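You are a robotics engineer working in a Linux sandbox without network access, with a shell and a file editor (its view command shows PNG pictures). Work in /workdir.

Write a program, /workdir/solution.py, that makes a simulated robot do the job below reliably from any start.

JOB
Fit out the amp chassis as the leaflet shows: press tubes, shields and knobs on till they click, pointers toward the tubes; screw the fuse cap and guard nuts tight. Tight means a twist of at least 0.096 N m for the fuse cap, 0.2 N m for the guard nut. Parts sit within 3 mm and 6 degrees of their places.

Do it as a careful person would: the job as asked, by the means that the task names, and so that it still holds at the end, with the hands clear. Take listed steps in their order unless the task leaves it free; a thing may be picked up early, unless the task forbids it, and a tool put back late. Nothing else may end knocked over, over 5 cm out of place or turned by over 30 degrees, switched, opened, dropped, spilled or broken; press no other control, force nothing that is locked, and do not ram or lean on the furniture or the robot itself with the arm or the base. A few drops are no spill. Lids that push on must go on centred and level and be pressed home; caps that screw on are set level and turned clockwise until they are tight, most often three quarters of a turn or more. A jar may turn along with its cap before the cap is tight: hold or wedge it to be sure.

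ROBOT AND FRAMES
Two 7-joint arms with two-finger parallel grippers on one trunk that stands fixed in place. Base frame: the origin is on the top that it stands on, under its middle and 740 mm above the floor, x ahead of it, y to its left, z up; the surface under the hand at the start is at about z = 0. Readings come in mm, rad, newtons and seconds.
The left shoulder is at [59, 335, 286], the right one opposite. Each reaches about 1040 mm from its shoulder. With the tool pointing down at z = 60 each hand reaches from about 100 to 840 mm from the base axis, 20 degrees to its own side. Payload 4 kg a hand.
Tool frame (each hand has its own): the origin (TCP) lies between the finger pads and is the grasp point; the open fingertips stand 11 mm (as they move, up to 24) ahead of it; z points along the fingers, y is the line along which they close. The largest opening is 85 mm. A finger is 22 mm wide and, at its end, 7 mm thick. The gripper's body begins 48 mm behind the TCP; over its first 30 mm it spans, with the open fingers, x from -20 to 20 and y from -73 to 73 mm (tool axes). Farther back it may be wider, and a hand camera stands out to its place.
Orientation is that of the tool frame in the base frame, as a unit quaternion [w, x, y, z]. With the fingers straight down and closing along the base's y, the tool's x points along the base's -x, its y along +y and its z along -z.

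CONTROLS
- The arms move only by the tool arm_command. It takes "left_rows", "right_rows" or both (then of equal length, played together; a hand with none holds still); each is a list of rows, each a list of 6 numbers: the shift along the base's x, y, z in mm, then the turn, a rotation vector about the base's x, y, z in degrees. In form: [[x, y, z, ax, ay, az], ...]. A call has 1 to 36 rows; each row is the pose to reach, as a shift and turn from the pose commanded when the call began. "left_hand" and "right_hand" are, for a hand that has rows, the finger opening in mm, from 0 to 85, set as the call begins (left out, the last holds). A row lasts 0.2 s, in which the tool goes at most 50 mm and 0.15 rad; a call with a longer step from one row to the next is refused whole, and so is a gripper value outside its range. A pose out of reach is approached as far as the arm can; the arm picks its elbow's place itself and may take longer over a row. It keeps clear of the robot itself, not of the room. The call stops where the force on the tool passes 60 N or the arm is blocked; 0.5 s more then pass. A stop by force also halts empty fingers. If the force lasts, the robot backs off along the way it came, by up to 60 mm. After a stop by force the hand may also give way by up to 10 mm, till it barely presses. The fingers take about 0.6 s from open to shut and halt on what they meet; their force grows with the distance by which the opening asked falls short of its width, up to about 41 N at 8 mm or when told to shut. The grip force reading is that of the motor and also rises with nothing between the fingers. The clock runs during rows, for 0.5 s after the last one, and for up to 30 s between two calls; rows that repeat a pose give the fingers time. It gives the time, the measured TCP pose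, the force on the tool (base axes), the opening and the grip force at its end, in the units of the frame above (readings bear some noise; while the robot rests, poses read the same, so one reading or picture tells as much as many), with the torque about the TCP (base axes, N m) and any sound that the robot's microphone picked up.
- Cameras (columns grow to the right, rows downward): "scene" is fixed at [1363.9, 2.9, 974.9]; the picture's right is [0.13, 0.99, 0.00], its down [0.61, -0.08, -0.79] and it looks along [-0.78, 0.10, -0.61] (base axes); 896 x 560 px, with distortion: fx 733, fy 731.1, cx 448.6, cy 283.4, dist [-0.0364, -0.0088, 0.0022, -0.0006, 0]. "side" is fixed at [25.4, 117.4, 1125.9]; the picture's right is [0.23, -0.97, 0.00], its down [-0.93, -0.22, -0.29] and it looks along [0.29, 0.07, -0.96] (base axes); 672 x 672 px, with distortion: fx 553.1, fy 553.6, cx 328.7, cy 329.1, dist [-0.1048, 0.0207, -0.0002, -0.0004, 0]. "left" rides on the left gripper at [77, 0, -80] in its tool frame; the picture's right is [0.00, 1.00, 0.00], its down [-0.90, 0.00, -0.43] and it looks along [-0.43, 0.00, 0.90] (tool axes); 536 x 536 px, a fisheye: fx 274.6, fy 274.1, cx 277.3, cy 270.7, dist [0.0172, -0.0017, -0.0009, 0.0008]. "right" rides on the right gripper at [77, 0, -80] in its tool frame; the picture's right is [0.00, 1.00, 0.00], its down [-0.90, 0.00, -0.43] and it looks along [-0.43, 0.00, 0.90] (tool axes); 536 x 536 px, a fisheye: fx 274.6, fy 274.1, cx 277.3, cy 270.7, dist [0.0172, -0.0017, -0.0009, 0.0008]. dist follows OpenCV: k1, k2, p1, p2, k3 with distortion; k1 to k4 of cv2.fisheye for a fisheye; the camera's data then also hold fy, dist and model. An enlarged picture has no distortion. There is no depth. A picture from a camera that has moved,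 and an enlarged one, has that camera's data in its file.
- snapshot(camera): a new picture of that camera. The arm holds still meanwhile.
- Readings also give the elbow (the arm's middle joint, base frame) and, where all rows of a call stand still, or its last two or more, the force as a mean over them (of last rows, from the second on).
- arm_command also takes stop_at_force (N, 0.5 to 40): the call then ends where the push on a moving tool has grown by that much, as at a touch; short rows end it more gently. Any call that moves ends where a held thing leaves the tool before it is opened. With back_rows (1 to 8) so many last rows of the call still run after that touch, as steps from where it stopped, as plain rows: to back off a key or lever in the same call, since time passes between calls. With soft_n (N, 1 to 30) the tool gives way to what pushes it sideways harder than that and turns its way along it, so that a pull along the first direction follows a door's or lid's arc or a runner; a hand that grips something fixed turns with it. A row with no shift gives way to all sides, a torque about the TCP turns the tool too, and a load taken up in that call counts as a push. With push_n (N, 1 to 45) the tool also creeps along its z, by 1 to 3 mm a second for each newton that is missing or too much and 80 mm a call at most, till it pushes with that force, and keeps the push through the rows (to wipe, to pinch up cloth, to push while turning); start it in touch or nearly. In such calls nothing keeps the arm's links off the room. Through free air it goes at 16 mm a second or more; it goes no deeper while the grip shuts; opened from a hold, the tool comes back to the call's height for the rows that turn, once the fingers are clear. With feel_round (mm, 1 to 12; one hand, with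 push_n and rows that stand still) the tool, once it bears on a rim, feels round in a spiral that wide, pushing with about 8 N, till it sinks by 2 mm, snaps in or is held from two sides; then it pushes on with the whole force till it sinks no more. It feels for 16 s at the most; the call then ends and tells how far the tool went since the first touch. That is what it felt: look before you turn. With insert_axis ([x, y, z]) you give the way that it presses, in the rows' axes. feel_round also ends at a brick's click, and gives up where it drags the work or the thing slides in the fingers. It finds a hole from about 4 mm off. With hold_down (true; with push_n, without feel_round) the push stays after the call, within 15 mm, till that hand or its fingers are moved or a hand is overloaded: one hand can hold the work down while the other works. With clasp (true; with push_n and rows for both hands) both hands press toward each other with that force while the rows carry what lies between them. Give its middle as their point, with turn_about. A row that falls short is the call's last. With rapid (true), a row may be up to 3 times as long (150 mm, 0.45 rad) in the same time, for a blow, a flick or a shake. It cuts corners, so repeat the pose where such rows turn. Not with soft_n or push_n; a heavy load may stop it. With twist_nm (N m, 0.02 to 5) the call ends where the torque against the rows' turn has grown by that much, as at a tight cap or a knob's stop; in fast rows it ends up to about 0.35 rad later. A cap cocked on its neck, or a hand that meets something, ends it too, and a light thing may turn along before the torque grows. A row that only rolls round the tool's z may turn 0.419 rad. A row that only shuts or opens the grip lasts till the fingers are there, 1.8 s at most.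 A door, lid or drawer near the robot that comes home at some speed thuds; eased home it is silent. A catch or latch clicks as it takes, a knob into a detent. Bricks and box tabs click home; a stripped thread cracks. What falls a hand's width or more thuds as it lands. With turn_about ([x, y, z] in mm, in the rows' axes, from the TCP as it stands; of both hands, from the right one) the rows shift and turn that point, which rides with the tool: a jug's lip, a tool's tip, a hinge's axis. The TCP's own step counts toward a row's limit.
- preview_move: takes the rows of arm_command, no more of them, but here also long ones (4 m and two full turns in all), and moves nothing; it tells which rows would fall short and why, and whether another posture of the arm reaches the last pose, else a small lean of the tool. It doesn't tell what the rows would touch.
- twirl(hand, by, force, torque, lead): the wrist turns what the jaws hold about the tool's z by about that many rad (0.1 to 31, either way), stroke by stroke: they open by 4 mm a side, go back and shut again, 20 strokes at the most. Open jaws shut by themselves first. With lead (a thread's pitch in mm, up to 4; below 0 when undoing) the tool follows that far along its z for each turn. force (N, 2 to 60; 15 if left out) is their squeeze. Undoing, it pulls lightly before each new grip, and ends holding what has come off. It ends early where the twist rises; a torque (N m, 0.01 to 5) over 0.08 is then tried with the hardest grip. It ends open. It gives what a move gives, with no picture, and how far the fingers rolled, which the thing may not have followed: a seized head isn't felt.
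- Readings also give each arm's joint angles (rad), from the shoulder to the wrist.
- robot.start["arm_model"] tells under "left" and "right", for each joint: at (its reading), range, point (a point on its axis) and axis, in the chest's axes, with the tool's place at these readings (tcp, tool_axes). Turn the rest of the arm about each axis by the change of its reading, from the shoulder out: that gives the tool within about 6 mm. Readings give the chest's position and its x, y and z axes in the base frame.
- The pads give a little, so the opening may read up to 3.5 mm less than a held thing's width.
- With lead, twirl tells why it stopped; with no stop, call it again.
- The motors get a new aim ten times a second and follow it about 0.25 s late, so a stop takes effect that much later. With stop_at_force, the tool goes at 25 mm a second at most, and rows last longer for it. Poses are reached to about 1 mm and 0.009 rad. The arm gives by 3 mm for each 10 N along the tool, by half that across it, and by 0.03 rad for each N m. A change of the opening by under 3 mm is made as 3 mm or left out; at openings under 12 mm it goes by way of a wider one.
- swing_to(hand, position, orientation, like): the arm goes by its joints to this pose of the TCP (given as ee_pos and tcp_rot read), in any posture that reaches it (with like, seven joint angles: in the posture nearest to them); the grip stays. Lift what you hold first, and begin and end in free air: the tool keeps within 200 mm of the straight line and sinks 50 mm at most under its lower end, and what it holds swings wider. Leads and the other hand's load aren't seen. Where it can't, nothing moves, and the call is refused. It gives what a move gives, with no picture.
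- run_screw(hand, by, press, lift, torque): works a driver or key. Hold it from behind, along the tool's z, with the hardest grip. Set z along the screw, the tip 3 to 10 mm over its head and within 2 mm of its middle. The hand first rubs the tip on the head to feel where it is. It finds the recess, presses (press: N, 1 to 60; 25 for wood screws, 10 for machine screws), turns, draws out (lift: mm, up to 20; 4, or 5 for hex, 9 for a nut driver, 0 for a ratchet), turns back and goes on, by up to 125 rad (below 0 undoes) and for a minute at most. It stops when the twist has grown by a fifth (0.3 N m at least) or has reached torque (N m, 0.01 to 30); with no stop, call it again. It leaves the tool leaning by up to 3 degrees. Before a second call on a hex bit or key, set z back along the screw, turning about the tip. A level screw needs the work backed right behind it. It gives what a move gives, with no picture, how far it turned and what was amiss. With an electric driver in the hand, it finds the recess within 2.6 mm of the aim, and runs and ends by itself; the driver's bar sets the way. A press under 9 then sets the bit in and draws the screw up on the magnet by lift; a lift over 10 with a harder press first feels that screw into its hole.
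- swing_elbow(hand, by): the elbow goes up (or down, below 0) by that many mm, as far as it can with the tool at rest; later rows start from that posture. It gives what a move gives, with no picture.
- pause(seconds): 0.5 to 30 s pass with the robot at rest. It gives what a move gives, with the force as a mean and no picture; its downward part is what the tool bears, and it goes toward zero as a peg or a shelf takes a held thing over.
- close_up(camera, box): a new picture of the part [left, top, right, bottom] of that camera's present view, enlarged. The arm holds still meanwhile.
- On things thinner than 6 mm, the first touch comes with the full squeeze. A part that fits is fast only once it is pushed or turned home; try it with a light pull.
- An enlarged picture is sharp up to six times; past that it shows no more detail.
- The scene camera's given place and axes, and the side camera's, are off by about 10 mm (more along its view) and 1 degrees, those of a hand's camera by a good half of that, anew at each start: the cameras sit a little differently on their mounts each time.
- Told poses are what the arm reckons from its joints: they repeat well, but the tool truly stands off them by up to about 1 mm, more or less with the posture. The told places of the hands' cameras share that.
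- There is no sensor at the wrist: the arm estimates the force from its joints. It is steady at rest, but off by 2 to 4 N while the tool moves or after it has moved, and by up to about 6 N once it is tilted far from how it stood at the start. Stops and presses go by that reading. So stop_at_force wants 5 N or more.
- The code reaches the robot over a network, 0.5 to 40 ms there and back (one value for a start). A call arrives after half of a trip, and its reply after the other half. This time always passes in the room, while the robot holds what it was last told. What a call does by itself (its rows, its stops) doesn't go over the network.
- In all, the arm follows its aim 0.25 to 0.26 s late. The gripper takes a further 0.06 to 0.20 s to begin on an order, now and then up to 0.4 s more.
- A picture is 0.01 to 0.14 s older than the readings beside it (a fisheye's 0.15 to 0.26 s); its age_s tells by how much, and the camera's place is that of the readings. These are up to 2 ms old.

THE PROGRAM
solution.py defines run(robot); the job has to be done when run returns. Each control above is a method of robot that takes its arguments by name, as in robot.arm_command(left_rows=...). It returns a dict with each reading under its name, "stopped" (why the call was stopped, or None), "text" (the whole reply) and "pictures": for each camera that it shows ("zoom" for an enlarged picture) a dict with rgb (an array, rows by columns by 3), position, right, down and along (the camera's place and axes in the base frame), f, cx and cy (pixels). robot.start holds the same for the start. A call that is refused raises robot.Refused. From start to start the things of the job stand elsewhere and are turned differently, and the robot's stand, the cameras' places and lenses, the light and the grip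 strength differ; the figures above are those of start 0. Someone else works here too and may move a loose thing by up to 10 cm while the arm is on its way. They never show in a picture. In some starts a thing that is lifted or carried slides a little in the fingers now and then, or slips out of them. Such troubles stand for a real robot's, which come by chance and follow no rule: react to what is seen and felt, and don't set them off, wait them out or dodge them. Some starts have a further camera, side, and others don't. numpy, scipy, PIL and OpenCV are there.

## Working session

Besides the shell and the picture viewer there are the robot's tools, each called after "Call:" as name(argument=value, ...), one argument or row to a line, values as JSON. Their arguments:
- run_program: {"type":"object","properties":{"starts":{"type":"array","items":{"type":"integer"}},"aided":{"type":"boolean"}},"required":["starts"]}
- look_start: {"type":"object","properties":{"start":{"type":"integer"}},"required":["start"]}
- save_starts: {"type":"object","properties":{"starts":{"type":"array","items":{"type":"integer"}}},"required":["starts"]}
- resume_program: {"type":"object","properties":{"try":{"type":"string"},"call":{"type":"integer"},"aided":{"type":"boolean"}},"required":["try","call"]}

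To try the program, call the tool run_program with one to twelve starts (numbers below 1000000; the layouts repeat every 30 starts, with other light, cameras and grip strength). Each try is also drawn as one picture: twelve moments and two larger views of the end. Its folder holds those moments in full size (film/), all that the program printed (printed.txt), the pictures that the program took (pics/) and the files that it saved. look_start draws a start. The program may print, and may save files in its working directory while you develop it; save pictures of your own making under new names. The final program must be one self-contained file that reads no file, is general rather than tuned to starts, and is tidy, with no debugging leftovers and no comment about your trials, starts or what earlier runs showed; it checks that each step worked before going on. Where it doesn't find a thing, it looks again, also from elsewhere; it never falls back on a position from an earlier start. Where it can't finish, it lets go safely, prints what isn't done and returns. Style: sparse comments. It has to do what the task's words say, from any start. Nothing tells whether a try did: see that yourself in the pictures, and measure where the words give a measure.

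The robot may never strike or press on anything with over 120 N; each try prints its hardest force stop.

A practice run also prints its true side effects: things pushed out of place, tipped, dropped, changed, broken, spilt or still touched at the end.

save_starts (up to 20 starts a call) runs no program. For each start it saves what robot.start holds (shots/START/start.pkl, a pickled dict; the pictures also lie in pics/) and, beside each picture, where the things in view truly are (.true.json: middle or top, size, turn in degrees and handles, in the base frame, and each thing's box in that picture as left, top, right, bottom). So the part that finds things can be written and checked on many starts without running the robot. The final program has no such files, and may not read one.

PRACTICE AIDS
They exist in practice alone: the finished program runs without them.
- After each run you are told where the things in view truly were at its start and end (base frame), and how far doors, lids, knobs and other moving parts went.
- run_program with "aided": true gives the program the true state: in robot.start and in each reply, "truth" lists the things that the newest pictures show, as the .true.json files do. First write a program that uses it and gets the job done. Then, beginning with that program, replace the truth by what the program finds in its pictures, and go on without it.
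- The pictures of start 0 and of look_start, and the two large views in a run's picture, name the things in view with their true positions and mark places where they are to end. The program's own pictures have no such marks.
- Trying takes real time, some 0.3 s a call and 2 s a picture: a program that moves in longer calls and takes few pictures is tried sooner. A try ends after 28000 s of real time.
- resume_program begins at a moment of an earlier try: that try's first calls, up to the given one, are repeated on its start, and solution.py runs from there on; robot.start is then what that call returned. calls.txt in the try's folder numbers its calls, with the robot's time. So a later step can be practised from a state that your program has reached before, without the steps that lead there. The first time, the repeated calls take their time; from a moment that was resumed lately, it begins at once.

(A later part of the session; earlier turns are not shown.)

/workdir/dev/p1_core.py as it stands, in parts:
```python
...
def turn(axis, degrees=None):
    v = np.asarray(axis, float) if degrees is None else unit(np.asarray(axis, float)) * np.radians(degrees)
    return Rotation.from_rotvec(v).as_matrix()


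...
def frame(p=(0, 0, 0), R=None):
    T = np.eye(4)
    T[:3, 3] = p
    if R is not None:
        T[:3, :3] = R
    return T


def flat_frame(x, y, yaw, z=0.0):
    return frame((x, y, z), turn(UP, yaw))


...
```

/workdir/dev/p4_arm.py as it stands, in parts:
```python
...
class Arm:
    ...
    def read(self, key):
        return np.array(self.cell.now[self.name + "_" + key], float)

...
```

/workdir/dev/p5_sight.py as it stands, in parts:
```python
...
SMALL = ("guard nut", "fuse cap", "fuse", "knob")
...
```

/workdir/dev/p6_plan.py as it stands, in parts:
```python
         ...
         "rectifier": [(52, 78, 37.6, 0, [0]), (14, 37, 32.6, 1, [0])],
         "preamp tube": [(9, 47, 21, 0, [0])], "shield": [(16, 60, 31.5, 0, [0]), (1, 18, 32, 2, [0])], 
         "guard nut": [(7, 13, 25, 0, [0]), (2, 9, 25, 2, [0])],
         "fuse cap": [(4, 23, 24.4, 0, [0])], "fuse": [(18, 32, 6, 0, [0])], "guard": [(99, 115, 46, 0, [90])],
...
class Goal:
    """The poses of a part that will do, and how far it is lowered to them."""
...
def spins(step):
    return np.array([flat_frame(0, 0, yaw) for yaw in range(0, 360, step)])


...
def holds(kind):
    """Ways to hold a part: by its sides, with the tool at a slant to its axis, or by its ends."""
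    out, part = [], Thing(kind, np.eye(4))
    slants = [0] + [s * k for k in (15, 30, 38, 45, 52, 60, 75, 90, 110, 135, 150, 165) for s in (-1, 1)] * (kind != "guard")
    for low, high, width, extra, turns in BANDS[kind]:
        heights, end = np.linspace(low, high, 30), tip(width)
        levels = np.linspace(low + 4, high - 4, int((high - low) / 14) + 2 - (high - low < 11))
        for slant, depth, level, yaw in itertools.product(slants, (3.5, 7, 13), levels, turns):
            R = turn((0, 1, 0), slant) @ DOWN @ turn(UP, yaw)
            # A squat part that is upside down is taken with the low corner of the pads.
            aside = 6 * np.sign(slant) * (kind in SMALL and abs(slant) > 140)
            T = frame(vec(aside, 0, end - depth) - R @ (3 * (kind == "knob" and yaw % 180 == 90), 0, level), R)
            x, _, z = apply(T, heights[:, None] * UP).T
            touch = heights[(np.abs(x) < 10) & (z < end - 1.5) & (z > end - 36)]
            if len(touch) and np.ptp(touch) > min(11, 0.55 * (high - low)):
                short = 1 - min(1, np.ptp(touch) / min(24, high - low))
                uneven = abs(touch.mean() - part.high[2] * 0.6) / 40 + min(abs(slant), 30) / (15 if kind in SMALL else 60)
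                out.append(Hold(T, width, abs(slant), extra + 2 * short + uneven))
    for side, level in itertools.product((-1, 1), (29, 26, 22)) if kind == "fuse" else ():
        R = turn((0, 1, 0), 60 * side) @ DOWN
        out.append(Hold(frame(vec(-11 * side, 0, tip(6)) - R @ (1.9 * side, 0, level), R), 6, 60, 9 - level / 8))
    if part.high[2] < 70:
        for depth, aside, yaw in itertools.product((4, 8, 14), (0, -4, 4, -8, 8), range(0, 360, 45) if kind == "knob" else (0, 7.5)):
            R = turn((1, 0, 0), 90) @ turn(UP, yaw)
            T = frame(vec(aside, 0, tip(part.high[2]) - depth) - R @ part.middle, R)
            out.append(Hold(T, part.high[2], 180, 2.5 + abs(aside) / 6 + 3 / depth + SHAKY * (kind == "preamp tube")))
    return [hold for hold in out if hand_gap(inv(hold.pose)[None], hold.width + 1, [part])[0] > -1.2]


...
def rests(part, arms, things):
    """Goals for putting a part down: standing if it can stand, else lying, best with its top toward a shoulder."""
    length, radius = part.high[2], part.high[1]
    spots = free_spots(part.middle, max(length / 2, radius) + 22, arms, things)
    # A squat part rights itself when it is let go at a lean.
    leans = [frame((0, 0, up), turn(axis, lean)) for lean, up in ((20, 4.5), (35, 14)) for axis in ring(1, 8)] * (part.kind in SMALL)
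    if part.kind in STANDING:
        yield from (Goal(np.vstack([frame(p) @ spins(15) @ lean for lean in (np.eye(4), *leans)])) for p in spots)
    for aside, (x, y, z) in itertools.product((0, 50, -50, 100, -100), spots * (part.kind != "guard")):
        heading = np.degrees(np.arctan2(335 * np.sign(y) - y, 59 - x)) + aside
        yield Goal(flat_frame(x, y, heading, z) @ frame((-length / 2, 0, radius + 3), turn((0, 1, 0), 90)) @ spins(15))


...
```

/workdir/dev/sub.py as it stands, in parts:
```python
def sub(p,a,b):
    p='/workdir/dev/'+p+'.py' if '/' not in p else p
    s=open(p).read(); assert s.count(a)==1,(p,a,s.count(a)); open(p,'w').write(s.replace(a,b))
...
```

```bash
cd /workdir/dev; cat sub.py; cat tumble.py; cat dry.py; cat patch.py; cat build.py; cat x2.py
```

```text
def sub(p,a,b):
    p='/workdir/dev/'+p+'.py' if '/' not in p else p
    s=open(p).read(); assert s.count(a)==1,(p,a,s.count(a)); open(p,'w').write(s.replace(a,b))
def span(p,a,b,new):
    p='/workdir/dev/'+p+'.py' if '/' not in p else p
    s=open(p).read(); assert s.count(a)==1,(p,a,s.count(a)); i=s.index(a); j=s.index(b,i+1) if b else len(s); open(p,'w').write(s[:i]+new+s[j:])
# dry run of tumbled small parts: tumble.py kind layouts...
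import sys; kind=sys.argv[1]; lay=list(map(int,sys.argv[2:])); sys.argv=sys.argv[:1]
exec(open('/workdir/dev/dry.py').read())
UPS={'knob':[(-.553,.833,0),(.54,.84,0),(-.2,.795,-.574),(.988,0,.156),(0,0,-1)],'guard nut':[(1,0,0),(0,0,-1)],'fuse cap':[(1,0,0),(0,0,-1)],'fuse':[(1,0,0)],'shield':[(0,0,-1)],'preamp tube':[(1,0,0)]}[kind]
steps=[(k,p) for k,s in SEATS.items() for p in s.places]; step=[s for s in steps if s[0]==kind][-1]
for n in lay:
  for up in UPS:
    L=SC[RUNS[n]]; r=Fake(n); c=Cell(r); c.survey(); rng=np.random.default_rng(n+int(up[0]*100)+1000); c.done=steps[:steps.index(step)]; c.loose=[p for p in c.loose if list(SEATS).index(p.kind)>list(SEATS).index(kind)]; ev.clear(); t0=time.process_time()
    for _ in range(200):
        deck=rng.random()<.4; p=apply(c.chassis.pose,np.r_[rng.uniform(-100,100),rng.uniform(-200,200),DECK] if deck else np.r_[rng.uniform(-200,200),rng.uniform(-450,250),8*rng.integers(2)])
        t=fit(Thing(kind,frame(p,turn(UP,rng.uniform(0,360))@axis_frame(UP,unit(vec(*up)))[:3,:3].T))); t.pose=lifted(t.pose,p[2]-apply(t.pose,t.skin())[:,2].min()); P=apply(t.pose,t.skin())
        if clearance(P[None],0,c.things)[0]>-.5 and clearance(P[None]-UP,0,c.things)[0]<0 and t.middle[0]>130: break
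    c.loose.append(t); where=apply(inv(c.chassis.pose),t.middle)
    try: carry_out(c,step)
    except KeyError: pass
    except Exception: ev.append(traceback.format_exc()[-700:])
    _print(n,up,where,step in c.done,f"robot {r.now['t']:.0f} cpu {time.process_time()-t0:.0f}",'; '.join(k+(f' x{m}' if (m:=len(list(g)))>1 else '') for k,g in itertools.groupby(ev))[:330],flush=True)
# plan-level dry run on the labelled layouts: dry.py layouts...
import os,sys,glob,pickle,time,traceback; os.environ['OPENBLAS_NUM_THREADS']='1'; sys.path.insert(0,'/workdir/dev')
for _p in ('p1_core','p2_cam','p3_world','p5_sight','p4_arm','p6_plan','p7_job','fake'): exec(compile(open(f'/workdir/dev/{_p}.py').read(),_p,'exec'))
np.set_printoptions(precision=0,suppress=True,linewidth=170)
SC=pickle.load(open('/workdir/dev/scenes.pkl','rb')); RUNS=sorted(SC,key=lambda d:int(d.split('start')[1])%30); V=os.environ.get('V')
class FakeView:
    def __init__(s,rgb,f,c,tool,mount,*a): s.tool=tool; s.eye=(tool@mount)[:3,3]
    def suited(s,k): return s
View=FakeView
def fit(t,*a,**k): t.sureness=1; return t
def survey(c):
    for t in L:
        if t['kind'] not in PARTS: c.fixed[t['kind']]=Thing(t['kind'],t['pose'])
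        elif t['span'][0]==0:
            T=t['pose'] if t['pose'] is not None else axis_frame(t['c'],turn((0,1,0),t['tilt'])@UP)@frame((0,0,-Thing(t['kind'],np.eye(4)).high[2]/2))
            c.loose.append(fit(Thing(t['kind'],T)))
    del c.fixed['unseen']
Cell.survey=survey; Cell.take_in=lambda *a:None
_grip=Arm.grip
def grip(s,w):
    _grip(s,w)
    if sys._getframe(1).f_code.co_name=='pick' and w<sys._getframe(1).f_locals['hold'].width: s.cell.now[s.name+'_width']=s.cell.robot.now[s.name+'_width']=w+10
Arm.grip=grip
_through=Arm.through
def through(s,p,width=None,**k):
    r=_through(s,p,width,**k)
    if width==0 and sys._getframe(1).f_code.co_name=='roll': s.cell.now[s.name+'_width']=s.cell.robot.now[s.name+'_width']=24
    return r
Arm.through=through
def press(s,most): s.cell.clicked=True
Arm.press=press
def sink(s,T):
    s.line(lifted(T,4*(sys._getframe(1).f_code.co_name!="put_down"))); return 4
Arm.sink=sink
TIGHT=-1
_put=put_down
def put_down(arm,g):
    p=arm.held; _put(arm,g); lean=angle(p.axis,UP)
    if lean<40: p.pose=nudged(p.pose,np.r_[0,0,0,-unit(np.cross(UP,p.axis))*np.radians(lean)],p.middle)
    elif p.kind=='knob':
        up=max((unit(vec(*u)*(1,s,1)) for u in [(-.553,.833,0),(.54,.84,0),(-.2,.795,-.574),(.988,0,.156),(0,0,-1)] for s in(1,-1)),key=lambda u:u@p.pose[2,:3]); a=p.pose[:3,:3]@up
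        p.pose=nudged(p.pose,np.r_[0,0,0,unit(np.cross(a,UP))*np.radians(angle(a,UP))],p.middle)
    floor=8*any(t.distance(p.middle[None]*(1,1,0)+4*UP)[0]<0 for t in arm.cell.fixed.values()); p.pose=lifted(p.pose,floor-apply(p.pose,p.skin())[:,2].min())
def wrapped(name,f):
    g=globals()[name]
    def w(*a,**k): t0=time.process_time(); f(*a,**k); return g(*a,**k)
    globals()[name]=w
ev=[]
_bp=best_push
def best_push(a,p,t,y,b):
    r=_bp(a,p,t,y,b)
    if V and r: ev.append(f'{p.middle} {r[3]}'); pickle.dump(dict(part=(p.kind,p.pose),loose=[(t.kind,t.pose) for t in a[0].cell.loose],done=a[0].cell.done,step=(p.kind,SEATS[p.kind].places[-1])),open(f'/tmp/stuck{n}.pkl','wb'))
    if r: ev.append(f'{"ROLL" if r[4] else "PUSH"}{"!"*bool(y)} {p.kind} {norm(r[3]):.0f}')
    return r
wrapped('put_down',lambda arm,g:ev.append(f'PUT {arm.held.kind} t{angle(arm.held.axis,UP):.0f}>{angle(g.poses[0,:3,2],UP):.0f}'+(f' {arm.held.middle} > {g.poses[0][:3,3]}' if V else '')))
if V: wrapped('pick',lambda c,p:ev.append(f'\n {p.part.kind} {p.arm.name} s{p.grasp.hold.slant} w{p.grasp.hold.width} c{p.cost:.1f}'))
_route=Arm.route
def route(s,goal):
    w=_route(s,goal)
    if w is None and V:
        T=s.obstacles(); ev.append(f"noroute {s.name} {sys._getframe(2).f_code.co_name} {s.pose[:3,3]}>{s.kin.forward(goal)[0][7]} dq{np.degrees(goal-s.q)}"+' '.join(f"{t.kind}{g}" for t in T if (g:=s.gap(np.array([s.q,goal]),[t])).min()<12))
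    return w
Arm.route=route
_print=print
def print(*a):
    if not str(a[0]).startswith('All'): ev.append('!! '+str(a[0])[:70])
    if str(a[0]).startswith('there is no way'):
        f=a[0].__traceback__.tb_next.tb_frame.f_locals; c=f['cell']; pickle.dump(dict(part=(f['part'].kind,f['part'].pose),loose=[(t.kind,t.pose) for t in c.loose],done=c.done,step=(f['kind'],f['place'])),open(f'/tmp/stuck{n}.pkl','wb')); raise KeyError('stuck')
for n in map(int,sys.argv[1:]):
    L=SC[RUNS[n]]; r=Fake(n); t0=time.process_time(); ev.clear()
    try: run(r)
    except KeyError: pass
    except Exception: ev.append(traceback.format_exc()[-700:])
    _print(n,f"robot {r.now['t']:.0f} cpu {time.process_time()-t0:.0f}",'; '.join(k+(f' x{m}' if (m:=len(list(g)))>1 else '') for k,g in itertools.groupby(ev)),flush=True)

def restore(n):
    global L
    L=SC[RUNS[n]]; c=Cell(Fake(n)); c.survey(); S=pickle.load(open(f'/tmp/stuck{n}.pkl','rb')); c.loose=[fit(Thing(*t)) for t in S['loose']]; c.done=S['done']; part=min(c.loose,key=lambda t:norm(t.pose-S['part'][1]).sum())
    kind,place=S['step']; seat=SEATS[kind]; home=c.seated(kind,place)
    return c,part,Goal(home.pose@symmetries(kind),seat.over-seat.home,seat.slant)
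def topview(c,part,R=220,s=1.5):
    g=np.arange(-R,R,1/s); P=np.dstack([*np.meshgrid(g,g,indexing='ij'),np.zeros((len(g),len(g)))])*-1+part.middle*(1,1,0); im=np.zeros(P.shape,'u1')
    for z in (2,6,12,20,28,40,52,70,100,140,200):
        for t in c.things: im[t.distance(P+z*UP,1)<0]=(0,0,255) if t is part else (0,200,255) if t in c.loose else [60+min(z*2,190)]*3
    e=-(apply(part.pose,(0,0,part.high[2]))-part.middle)[:2]*s+R*s; cv2.circle(im,(int(e[1]),int(e[0])),3,(255,255,255),-1)
    return im
import os,pickle,time,builtins,traceback,sys
np.set_printoptions(precision=1,suppress=True,linewidth=200)
_NAME={'power tube':'power tube','rectifier tube':'rectifier','preamp tube':'preamp tube','tube shield':'shield','guard nut':'guard nut','fuse cap':'fuse cap','fuse':'fuse','pointer knob':'knob','tube guard':'guard'}
class D: cell=None; shots=[]; n=0; truth=[]; f=None; extra=True; cpu=0; last=None
def log(*a):
    if D.f is None: D.f=open('log.txt','w'); os.makedirs('im',exist_ok=True)
    builtins.print(f"{D.n} {D.cell.now['t']:.0f}" if D.cell else '',*a,file=D.f,flush=True)
def print(*a):
    log('!!',*a)
    if str(a[0]).startswith(('Not','All')): builtins.print(*a,D.cell.now['t'])
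def versus(kind,T):
    c=apply(T,(3*(kind=='knob'),0,Thing(kind,T).high[2]/2)); L=[t for t in D.truth if _NAME.get(t['name'])==kind]; own=f'{c} t{angle(T[:3,2],UP):.1f}'
    if not L: return own
    t=min(L,key=lambda t:norm(c-t['centre'])); d=c-t['centre']
    if kind=='knob' and norm(d)>20: return own
    return own+f" err{d} dt{angle(T[:3,2],UP)-t['tilt']:.1f}"+(f" dyaw{(yaw_of(T)-t['yaw'])%180-90:.1f}" if kind in('knob','guard') else '')
_call=Cell.call
def call(s,name,**k):
    D.cell=s; cpu=time.process_time()-D.cpu
    try: r=_call(s,name,**k)
    except Trouble as e: log('REFUSED',name,e,np.array(k.get('like',0))); raise
    D.n+=1; D.truth=r.get('truth',D.truth); D.last=r; h=k.get('hand') or ('left' if 'left_rows' in k else 'right' if 'right_rows' in k else None)
    if h:
        arm=s.arms[HANDS.index(h)]; who=[f.name for f in traceback.extract_stack()[-14:-1] if f.name not in('call','through','line','swing','reach','travel','w','<genexpr>')][-2:]
        note=[l[:150] for l in r['text'].split('\n') if l.startswith(('heard','stopped','fingers','felt','feel','note','since'))]
        if who[-1:]==['roll'] or who[:1]==['screw']: note.append(str([(t['centre'][2],t['yaw']) for t in D.truth if t['name'] in('guard nut','fuse cap') and norm(np.array(t['centre'])-arm.pose[:3,3])<40]))
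        log('  ',name[:5],h[0],*who,arm.pose[:3,3],'d',arm.pose[:3,3]-(np.array(k['position'])+arm.bias if 'position' in k else arm.aim[:3,3]+k[h+'_rows'][-1][:3]),'F',arm.read('force'),f"Mz{arm.read('ft_torque')[2]:.2f} w{arm.width}",*note,'| '+versus(arm.held.kind,arm.load) if arm.held else '',f'cpu{cpu:.0f}' if cpu>3 else '')
        if k.get('feel_round') or name=='twirl': log('TEXT',[l for l in r['text'].split('\n') if not l.startswith(('left_','right_','t:','chest'))])
    D.cpu=time.process_time()
    return r
Cell.call=call
def keep(z,**k):
    c=D.cell; cv2.imwrite(f'im/{len(D.shots)}.jpg',z['rgb'][...,::-1],[cv2.IMWRITE_JPEG_QUALITY,96,cv2.IMWRITE_JPEG_SAMPLING_FACTOR,cv2.IMWRITE_JPEG_SAMPLING_FACTOR_444])
    D.shots.append(dict(k,f=z['f'],c=vec(z['cx'],z['cy'])-.5,call=D.n,t=c.now['t'],truth=D.truth,loose=[(p.kind,p.pose,getattr(p,'sureness',0)) for p in c.loose],done=list(c.done),held=[(a.held.kind,a.load,a.name) for a in c.arms if a.held],arms=[(a.pose,a.width,a.q) for a in c.arms]))
    if len(D.shots)%10==0: dump()
def dump():
    c=D.cell; pickle.dump(dict(shots=D.shots,fixed={k:t.pose for k,t in c.fixed.items()},mount={a.name:a.mount for a in c.arms},shift={a.name:a.shift for a in c.arms}),open('shots.pkl','wb'))
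_picture=Arm.picture
def picture(s,target,half=135):
    v=_picture(s,target,half); tag=[f.name for f in traceback.extract_stack()[-6:-1] if f.name not in('look','w','picture')][-1]
    keep(D.last['pictures']['zoom'],hand=s.name,tool=shifted(v.tool,-s.shift),w=s.width,tag=tag,target=np.array(target)); log('   pic',len(D.shots)-1,tag)
    return v
Arm.picture=picture
def scene(target,tag,half=70):
    S=D.cell.robot.start['pictures']['scene']; R=np.column_stack([S['right'],S['down'],S['along']]); X=(target+20*UP-S['position'])@R; u,v=(X[:2]/X[2]*S['f']+(S['cx'],S['cy'])).astype(int).tolist()
    z=D.cell.call('close_up',camera='scene',box=[u-half,v-half,u+half,v+half])['pictures']['zoom']
    keep(z,hand='scene',tool=frame(z['position'],Rotation.from_matrix(np.column_stack([z['right'],z['down'],z['along']])).as_matrix()),w=85,tag=tag,target=np.array(target))
def wrapped(owner,name,before=None,after=None):
    f=owner[name] if isinstance(owner,dict) else getattr(owner,name)
    def w(*a,**k):
        if before: before(*a,**k)
        r=f(*a,**k)
        if after: after(r,*a,**k)
        return r
    owner.__setitem__(name,w) if isinstance(owner,dict) else setattr(owner,name,w)
G=globals()
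wrapped(G,'install',lambda c,k,p:log('== install',k,p))
wrapped(G,'relocate',lambda c,p,*g:log('== relocate',p.kind),lambda r,*a:log('== relocated',r))
wrapped(G,'best_push',None,lambda r,a,p,*t:log('== push',p.kind,r and (r[0].name,r[2][:3,3],r[3],r[4])))
wrapped(G,'pick',lambda c,p:log(f'== pick {p.arm.name} slant{p.grasp.hold.slant} w{p.grasp.hold.width} open{p.grasp.opening} tilt{tilt(p.grasp.tool):.0f} cost{p.cost:.1f} hold',p.grasp.hold.pose[:3,3]))
wrapped(G,'screw',lambda c,p,*h:log('== screw',p.kind))
wrapped(G,'press_on_top',lambda c,p,h:log('== top',p.kind))
wrapped(Cell,'closer',None,lambda r,c,p:log('== closer',p.kind,p.middle,'->',r and f'{versus(r.kind,r.pose)} s{r.sureness:.2f}'))
wrapped(Cell,'survey',None,lambda r,c:log('== survey',c.chassis.pose[:2,3],yaw_of(c.chassis.pose),[a.shift for a in c.arms],*[f'\n     {p.kind} {versus(p.kind,p.pose)} s{p.sureness:.2f}' for p in c.loose]))
wrapped(G,'bring',None,lambda r,a,g:D.extra and a.picture(a.load[:3,3],150))
_let_go=let_go
def let_go(arm,opening=None):
    part=arm.held; _let_go(arm,opening)
    if part and D.extra: arm.picture(part.middle,150)
wrapped(Cell,'check_seat',lambda c,h:log('== check',c.chassis.pose[:2,3]),lambda r,c,h:log('== checked',c.chassis.pose[:2,3]))
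_carry=carry_out
def carry_out(c,step): return c.now['t']<4200 and _carry(c,step)
PATIENCE=1000
_run=run
def run(robot):
    try: _run(robot)
    except Exception: log(traceback.format_exc()); builtins.print(traceback.format_exc()[-600:])
    finally:
        if D.cell: dump()
        for t in D.truth: log('END',t['name'],t['centre'],t['tilt'],t['yaw'])
# build.py net q [dev|final] [extra patch files]
import sys,pickle,lzma,base64,io,textwrap; sys.path.insert(0,'/workdir/dev')
from nn import *
def quant(w,q):
    step=np.float32(w.std()/q*(.25 if w.size<3000 else 1)); step=max(step,np.float32(abs(w).max()/127)); return np.clip(np.round(w/step),-127,127),step
net,q,mode=sys.argv[1],float(sys.argv[2]),sys.argv[3]; P=pickle.load(open(net,'rb')); b=io.BytesIO()
for i in range(0,len(P),2):
    k,step=quant(P[i],q); b.write(np.r_[step,P[i+1]].astype('<f4').tobytes()); b.write(np.round(base(i,k)).astype('i1').tobytes())
blob=base64.b85encode(lzma.compress(b.getvalue(),filters=[dict(id=lzma.FILTER_LZMA2,preset=9,lc=0,lp=0,pb=0)])).decode()
src='"""Fit out the amp chassis: tubes, guard and nuts, shields, fuse and cap, knobs."""\n\n'+''.join(open(f'/workdir/dev/{p}.py').read() for p in('p1_core','p2_cam','p3_world','p5_sight','p4_arm','p6_plan','p7_job'))
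src+='\n\n# The network\'s weights, packed.\nWEIGHTS = """\n'+'\n'.join(blob[i:i+128] for i in range(0,len(blob),128))+'\n"""\n'
if mode!='final':
    for f in ['patch.py']+sys.argv[4:]: src+='\n'+open('/workdir/dev/'+f).read()
open('/workdir/solution.py','w').write(src); print(len(blob),len(src))
D.extra=False
def tr(kind): return [t for t in D.truth if _NAME.get(t['name'])==kind]
def knob_state(cell,home,tag):
    V=cell.arm_near(home.middle).look([home.middle]*3,200); V=[v.suited('knob') for v in V]
    P=[fit(Thing('knob',home.pose@flat_frame(0,0,y)),V,vec(1,1,4,.01,.01,1),reaches=(6,5,4,3,3)) for y in range(0,360,30)]; p=max(P,key=lambda p:p.sureness); off=inv(home.pose)@p.pose
    log('X',tag,'yaw',round(yaw_of(off),1),'z',round(off[2,3],1),f's{p.sureness:.2f}',[(t['centre'],t['yaw']) for t in tr('knob')]); return p
def knob_test(cell,place,offset,pull):
    seat,home=SEATS['knob'],cell.seated('knob',place); c=np.array(tr('knob')[0]['centre'])
    goal=Goal(home.pose@flat_frame(0,0,offset)@symmetries('knob'),seat.over-seat.home,seat.slant)
    for part in [p for p in cell.likely('knob') if norm(p.middle-c)>15 and p.middle[2]<40]:
        if (part:=cell.closer(part)) and (plan:=best_plan(cell.arms,part,cell.grasps(part),goal,cell.besides(part))): break
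    else: return log('X no plan')
    pick(cell,plan); insert(cell,plan.arm,'knob',goal); plan.arm.press(28); log('X pressed',offset,cell.clicked,plan.arm.load[2,3]); let_go(plan.arm)
    if not cell.clicked:
        try: press_on_top(cell,part,home)
        except Trouble: pass
        log('X top',offset,cell.clicked)
    p=knob_state(cell,home,f'after {offset}'); y=yaw_of(inv(home.pose)@p.pose); part.pose=p.pose
    arm,tool=come_over(cell,part,Goal(home.pose@flat_frame(0,0,y)@spins(180),30),13.5,11.2); arm.line(tool,step=3,stop_at_force=8); arm.grip(0); o=[]
    G=Goal(home.pose[None]); cell.clicked=False
    for k in range(1,5):
        by=np.clip(y,-60,60)*k/4; arm.line(G.rolled(tool,by)); o.append(f"{by:.0f}:{arm.read('ft_torque')[2]:.2f} w{arm.width}")
        if abs(arm.read('ft_torque')[2])>.5: break
    log('X turned',o,cell.clicked)
    if pull:
        o=[]
        for k in range(8): arm.line(lifted(arm.aim,2),step=1); o.append(f"{arm.pose[2,3]-tool[2,3]:.1f}:{arm.read('force')[2]:.0f} w{arm.width}")
        log('X pulled',o); arm.line(lifted(arm.aim,-14),step=2,stop_at_force=8)
    let_go(arm,24); knob_state(cell,home,'end')
def blind(cell,kind,k):
    t=tr(kind)[k]; c=np.array(t['centre'],float); cell.loose=[p for p in cell.loose if norm(p.middle-c)>14 and getattr(p,'tag',None)!=(kind,k)]; th=cell.things; w=30 if kind=='fuse' and t['tilt']<20 else 50
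    T=np.array([frame(c+UP*(tip(20)+dz),turn(UP,y)@DOWN) for dz in (-7,-4,-1.5,2,6) for y in range(0,360,15)]); gap=np.minimum(hand_gap(T,w,th),hand_gap(T,15,th)+.5)
    arm=cell.arm_near(c)
    for arm,i in itertools.product((arm,arm.other),np.argsort(np.arange(len(T))//24+cell.rng.random(len(T)))):
        if gap[i]>1.5 and (q:=arm.posture([backed(T[i],60),T[i]],th+arm.other.aside)[0]) is not None: break
    else: raise Trouble('no blind grasp')
    cell.make_way(arm); arm.grip(w); arm.travel(q); arm.picture(c,80); arm.line(T[i],step=4,stop_at_force=8); arm.grip(0); got=arm.width>2.5; arm.line(backed(arm.aim,60),step=12)
    if not got: raise Trouble('blind miss')
    return arm
def drop(cell,arm,zone):
    rng,th=cell.rng,cell.things
    for n in range(600):
        R=turn(UP,rng.uniform(0,360))@turn(np.r_[rng.normal(size=2),0],rng.uniform(35-n/20,72))@DOWN; T=frame(zone+np.r_[rng.uniform(-45,45,2),rng.uniform(25,60)]-R[:,2]*18,R)
        if hand_gap(T[None],50,th)[0]>7 and (q:=arm.posture([T],th+arm.other.aside)[0]) is not None and np.abs(q-arm.q).max()<1.4+n/100: break
    else: raise Trouble('no drop')
    arm.travel(q); arm.through([arm.aim]*6,50)
def note(cell,kind,k):
    t=tr(kind)[k]; p=Thing(kind,frame(np.array(t['centre'])-UP*8),[post(0,20,16)]); p.tag=kind,k; p.sureness=1; cell.loose.append(p); log('X lies',kind,t['centre'],t['tilt'],t['yaw']); return np.array(t['centre'],float)
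def run(robot):
    cell=Cell(robot); cell.rng=rng=np.random.default_rng(int(abs(cell.arms[0].lens['f'])*1000))
    try:
        cell.survey(); offs=[(9,180),(20,-90),(45,-14)][rng.integers(3)]
        for place,offset,pull in zip(SHAFTS[::2],offs,(0,1)):
            try: recover(cell); knob_test(cell,place,offset,pull)
            except Trouble as e: print(e)
        try: recover(cell)
        except Trouble as e: print(e)
        series=[('knob',0),('guard nut',0),('knob',0),('fuse cap',0),('guard nut',1),('knob',0),('fuse',0)]; bad=collections.Counter()
        for n in range(60):
            if cell.now['t']>2500: break
            if n%7==0:
                ch=cell.chassis; probe=Thing('knob',frame(ch.middle+np.r_[rng.uniform(-150,150),rng.uniform(-420,200),0])); S=free_spots(probe.middle,35,cell.arms,cell.things)
                zone=apply(ch.pose,(-55,rng.uniform(-10,120),DECK)) if n==14 else S[rng.integers(3)]
            kind,k=series[n%7]
            if bad[kind,k]>1: continue
            try:
                arm=blind(cell,kind,k); drop(cell,arm,zone)
            except Trouble as e: print(e); bad[kind,k]+=1
            try:
                c=note(cell,kind,k); arm=cell.arm_near(c)
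                if c[2]>-20: V=arm.look([c]*2,200); arm.look([c],rng.choice([170,200,300]),V)
            except Trouble as e: print(e)
    except Exception: log(traceback.format_exc())
    dump()
```

```bash
cd /workdir/dev; python3 - <<'E'
exec(open('/workdir/dev/sub.py').read())
sub('p6_plan','aside = 6 * np.sign(slant)','aside = -6 * np.sign(slant)')
sub('p6_plan','''         "preamp tube": [(9, 47, 21, 0, [0])], "shield": [(16, 60, 31.5, 0, [0]), (1, 18, 32, 2, [0])], 
''','''         "preamp tube": [(9, 47, 21, 0, [0])], "shield": [(16, 60, 31.5, 0, [0]), (1, 18, 32, 2, [0])],
''')
E
export OPENBLAS_NUM_THREADS=1; timeout 500 python3 tumble.py "guard nut" 4 5 6 7; timeout 200 python3 tumble.py fuse 12 13 14 15 16 17
```

```text
4 (1, 0, 0) [-98.  56.  66.] True robot 326 cpu 5 PUT guard nut t90>0
4 (0, 0, -1) [ 135. -362.   14.] False robot 375 cpu 71 PUT guard nut t180>180 x14
5 (1, 0, 0) [-93. 118.  66.] True robot 331 cpu 5 PUT guard nut t90>0
5 (0, 0, -1) [ 86. -85.  60.] False robot 436 cpu 83 PUT guard nut t180>180 x14
6 (1, 0, 0) [117. 202.  12.] True robot 342 cpu 8 PUSH guard nut 21; PUT guard nut t90>0
6 (0, 0, -1) [ 20. -81.  60.] False robot 44 cpu 14 !! there is no way to take the next part
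7 (1, 0, 0) [ 139. -142.   12.] True robot 313 cpu 5 PUT guard nut t90>0
7 (0, 0, -1) [ 67. -66.  60.] False robot 55 cpu 12 !! there is no way to take the next part
12 (1, 0, 0) [-1. 77. 57.] False robot 51 cpu 8 !! there is no way to take the next part
13 (1, 0, 0) [  99. -313.   11.] True robot 107 cpu 2 PUT fuse t90>90
14 (1, 0, 0) [  74. -299.   11.] True robot 154 cpu 4 PUT fuse t90>90
15 (1, 0, 0) [ 43. -31.  57.] False robot 50 cpu 13 !! there is no way to take the next part
16 (1, 0, 0) [-84.  95.  57.] False robot 32 cpu 18 !! there is no way to take the next part
17 (1, 0, 0) [  94. -315.   11.] True robot 50 cpu 1 
```

```bash
cd /workdir/dev; cat rp.py; ls ../runs; ls *.pkl -la
```

```text
# offline replay of dev runs: R=Run('015_start1'); R.view(i)
import os,sys,glob,pickle; os.environ['OPENBLAS_NUM_THREADS']='1'; sys.path.insert(0,'/workdir/dev')
for _p in ('p1_core','p2_cam','p3_world','p5_sight','p4_arm','p6_plan','p7_job'): exec(compile(open(f'/workdir/dev/{_p}.py').read(),_p,'exec'))
np.set_printoptions(precision=1,suppress=True,linewidth=170)
def use(net):
    global weights
    P=pickle.load(open('/workdir/'+net,'rb')); W=[(P[2*i].reshape(k*k,-1,n).astype('f4'),P[2*i+1].astype('f4')) for i,(_,k,n) in enumerate(NETWORK)]
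    weights=lambda:W
use(os.environ.get('NET','net2.pkl'))
class Run:
    def __init__(s,name):
        s.dir=sorted(glob.glob(f'/workdir/runs/{name}'))[0]; s.__dict__.update(pickle.load(open(s.dir+'/shots.pkl','rb')))
        s.things={k:Thing(k,T) for k,T in s.fixed.items() if k!='unseen'}
    def rgb(s,i): return cv2.imread(f'{s.dir}/im/{i}.jpg')[...,::-1]
    def view(s,i):
        z=s.shots[i]; tool=shifted(z['tool'],s.shift[z['hand']]); m=s.mount[z['hand']]
        return View(s.rgb(i),z['f'],z['c']+.5,tool,m,apply(inv(tool@m),z['target'])[2],z['w'])
    def tagged(s,*tags): return [i for i,z in enumerate(s.shots) if z['tag'] in tags]
    def draw(s,i,things=(),col=(0,255,0),im=None,k=1):
        z=s.shots[i]; C=shifted(z['tool'],s.shift[z['hand']])@s.mount[z['hand']]
        if im is None: im=cv2.resize(s.rgb(i)[...,::-1],None,fx=k,fy=k,interpolation=cv2.INTER_CUBIC if k>=1 else cv2.INTER_AREA); cv2.putText(im,f"{i} {z['tag']}",(3,14),0,.5,(0,255,255),1)
        for t in things:
            for _,P in PIECES.get(t.kind,[]):
                X=apply(inv(C)@t.pose,P); X=X[X[:,2]>20]
                if len(X)>2: cv2.polylines(im,[cv2.convexHull(np.int32(((X[:,:2]/X[:,2:]*z['f']+z['c']+.5)*k-.5).clip(-9e3,9e3)*16))],True,col,1,cv2.LINE_AA,4)
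        return im
def grid(ims,n=4,path='/workdir/view/a.png'):
    ims=list(ims); ims+=[ims[0]*0]*(-len(ims)%n); cv2.imwrite(path,np.vstack([np.hstack(ims[i:i+n]) for i in range(0,len(ims),n)]))
003_start0
004_start0
005_start0
005_start30
005_start60
006_start0
007_start0
007_start25
008_start0
008_start30
008_start60
009_start0
009_start30
009_start60
010_start0
010_start30
010_start60
011_start100
011_start101
011_start90
011_start91
011_start92
011_start93
011_start94
011_start95
011_start96
011_start97
011_start98
011_start99
012_start102
012_start103
012_start104
012_start105
012_start106
012_start107
012_start108
012_start109
012_start110
012_start124
013_start111
013_start112
013_start113
013_start114
013_start115
013_start116
013_start117
013_start118
013_start119
013_start131
014_start0
014_start30
014_start60
015_start1
015_start2
015_start4
015_start5
016_start4
017_start1
017_start10
017_start2
017_start3
017_start4
017_start5
017_start6
017_start7
017_start8
017_start9
018_start1
018_start7
018_start9
019_start1
019_start7
019_start9
020_start200
020_start202
020_start204
020_start205
020_start207
020_start208
020_start210
020_start213
020_start215
020_start218
-rw-r--r-- 1 agent agent    802 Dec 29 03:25 az.pkl
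-rw-r--r-- 1 agent agent  58781 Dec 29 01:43 db0.pkl
-rw-r--r-- 1 agent agent  58815 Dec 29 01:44 db1.pkl
-rw-r--r-- 1 agent agent  25447 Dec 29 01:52 fix.pkl
-rw-r--r-- 1 agent agent    457 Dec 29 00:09 mount0.pkl
-rw-r--r-- 1 agent agent   2202 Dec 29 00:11 poses0.pkl
-rw-r--r-- 1 agent agent 169008 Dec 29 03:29 scenes.pkl
-rw-r--r-- 1 agent agent 141235 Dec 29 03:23 scenes_old.pkl
-rw-r--r-- 1 agent agent    526 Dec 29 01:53 shapes.pkl
```

```bash
cd /workdir/dev; python3 - <<'E'
exec(open('/workdir/dev/sub.py').read())
sub('p6_plan','''        yield Goal(flat_frame(x, y, heading, z) @ frame((-length / 2, 0, radius + 3), turn((0, 1, 0), 90)) @ spins(15))''',
'''        lying = frame((-length / 2, 0, radius + (9 if part.kind in SMALL else 3)), turn((0, 1, 0), 90))
        yield Goal(flat_frame(x, y, heading, z) @ lying @ spins(15))''')
E
export OPENBLAS_NUM_THREADS=1; V=1 timeout 500 python3 tumble.py "guard nut" 4 5 8 9 | cut -c1-300; timeout 200 python3 tumble.py "fuse cap" 4 5 8 9
```

```text
4 (1, 0, 0) [-98.  56.  66.] True robot 326 cpu 5 
 guard nut right s180 w13.0 c8.1; PUT guard nut t90>0 [ 227. -124.   66.] > [ 130. -120.    0.]; 
 guard nut left s0 w25 c2.9
4 (0, 0, -1) [ 135. -362.   14.] True robot 340 cpu 10 
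 guard nut right s150 w25 c8.5; PUT guard nut t180>90 [ 460. -542.   14.] > [ 452. -534.   30.]; 
 guard nut right s90 w25 c5.6; PUT guard nut t90>0 [ 450. -540.   21.] > [ 450. -540.    8.]; 
 guard nut right s0 w25 c2.7
5 (1, 0, 0) [-93. 118.  66.] True robot 331 cpu 5 
 guard nut left s75 w25 c6.5; PUT guard nut t90>0 [239. 133.  66.] > [130. 133.   0.]; 
 guard nut right s0 w25 c3.3
5 (0, 0, -1) [ 86. -85.  60.] True robot 441 cpu 17 
 guard nut right s165 w25 c7.0; PUT guard nut t180>180 [414. -74.  60.] > [ 570. -307.   13.]; 
 guard nut right s150 w25 c8.5; PUT guard nut t180>90 [ 570. -307.    7.] > [ 295. -291.   30.]; 
 guard nut left s90 w25 c7.6; PUT guard nut t90>0 [ 290. -287.   21.] > [ 350. -327.    8.]; 
 guard nut right s0 w25 c2.8
8 (1, 0, 0) [  40. -320.   20.] True robot 326 cpu 5 
 guard nut right s90 w25 c5.9; PUT guard nut t90>0 [ 365. -300.   20.] > [ 370. -340.    8.]; 
 guard nut right s0 w25 c2.6
8 (0, 0, -1) [ -62. -120.   60.] True robot 434 cpu 18 
 guard nut left s165 w25 c7.9; PUT guard nut t180>180 [ 263. -100.   60.] > [ 130. -120.   13.]; 
 guard nut right s150 w25 c8.9; PUT guard nut t180>90 [ 130. -120.    7.] > [ 491. -187.   22.]; 
 guard nut right s90 w25 c5.7; PUT guard nut t90>0 [ 490. -180.   13.] > [ 550. -240.    0.]; 
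 guard nut right s0 w25 c2.7
9 (1, 0, 0) [-122.  -89.   12.] True robot 536 cpu 24 [ 203. -269.   12.] [ 0. 33.  0.]; PUSH guard nut 33; 
 guard nut left s110 w25 c6.8; PUT guard nut t90>90 [ 203. -236.   12.] > [ 133. -174.   22.]; 
 guard nut left s180 w13.0 c8.8; PUT guard nut t90>0 [ 130. -180.   13.] > [ 130. -180.    0.]; 
 guard nut left s0 w25 c3.0
9 (0, 0, -1) [ -35. -180.   60.] True robot 339 cpu 13 
 guard nut right s150 w25 c10.1; PUT guard nut t180>90 [ 290. -360.   60.] > [ 316. -518.   30.]; 
 guard nut right s90 w25 c5.7; PUT guard nut t90>0 [ 310. -520.   21.] > [ 310. -520.    8.]; 
 guard nut right s0 w25 c2.7
4 (1, 0, 0) [-98.  51.  66.] True robot 204 cpu 4 PUT fuse cap t90>0
4 (0, 0, -1) [ 135. -362.   19.] True robot 220 cpu 5 PUT fuse cap t180>90; PUT fuse cap t90>0
5 (1, 0, 0) [-89. 114.  66.] True robot 208 cpu 4 PUT fuse cap t90>0
5 (0, 0, -1) [ 86. -85.  65.] True robot 257 cpu 11 PUT fuse cap t180>180; PUT fuse cap t180>90; PUT fuse cap t90>0
8 (1, 0, 0) [  37. -324.   20.] True robot 237 cpu 5 PUT fuse cap t90>0
8 (0, 0, -1) [ -62. -120.   65.] True robot 300 cpu 15 PUT fuse cap t180>90; PUSH fuse cap 18; PUT fuse cap t90>0
9 (1, 0, 0) [-102. -423.   20.] True robot 169 cpu 2 
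9 (0, 0, -1) [ -35. -180.   65.] True robot 227 cpu 5 PUT fuse cap t180>90; PUT fuse cap t90>0
```

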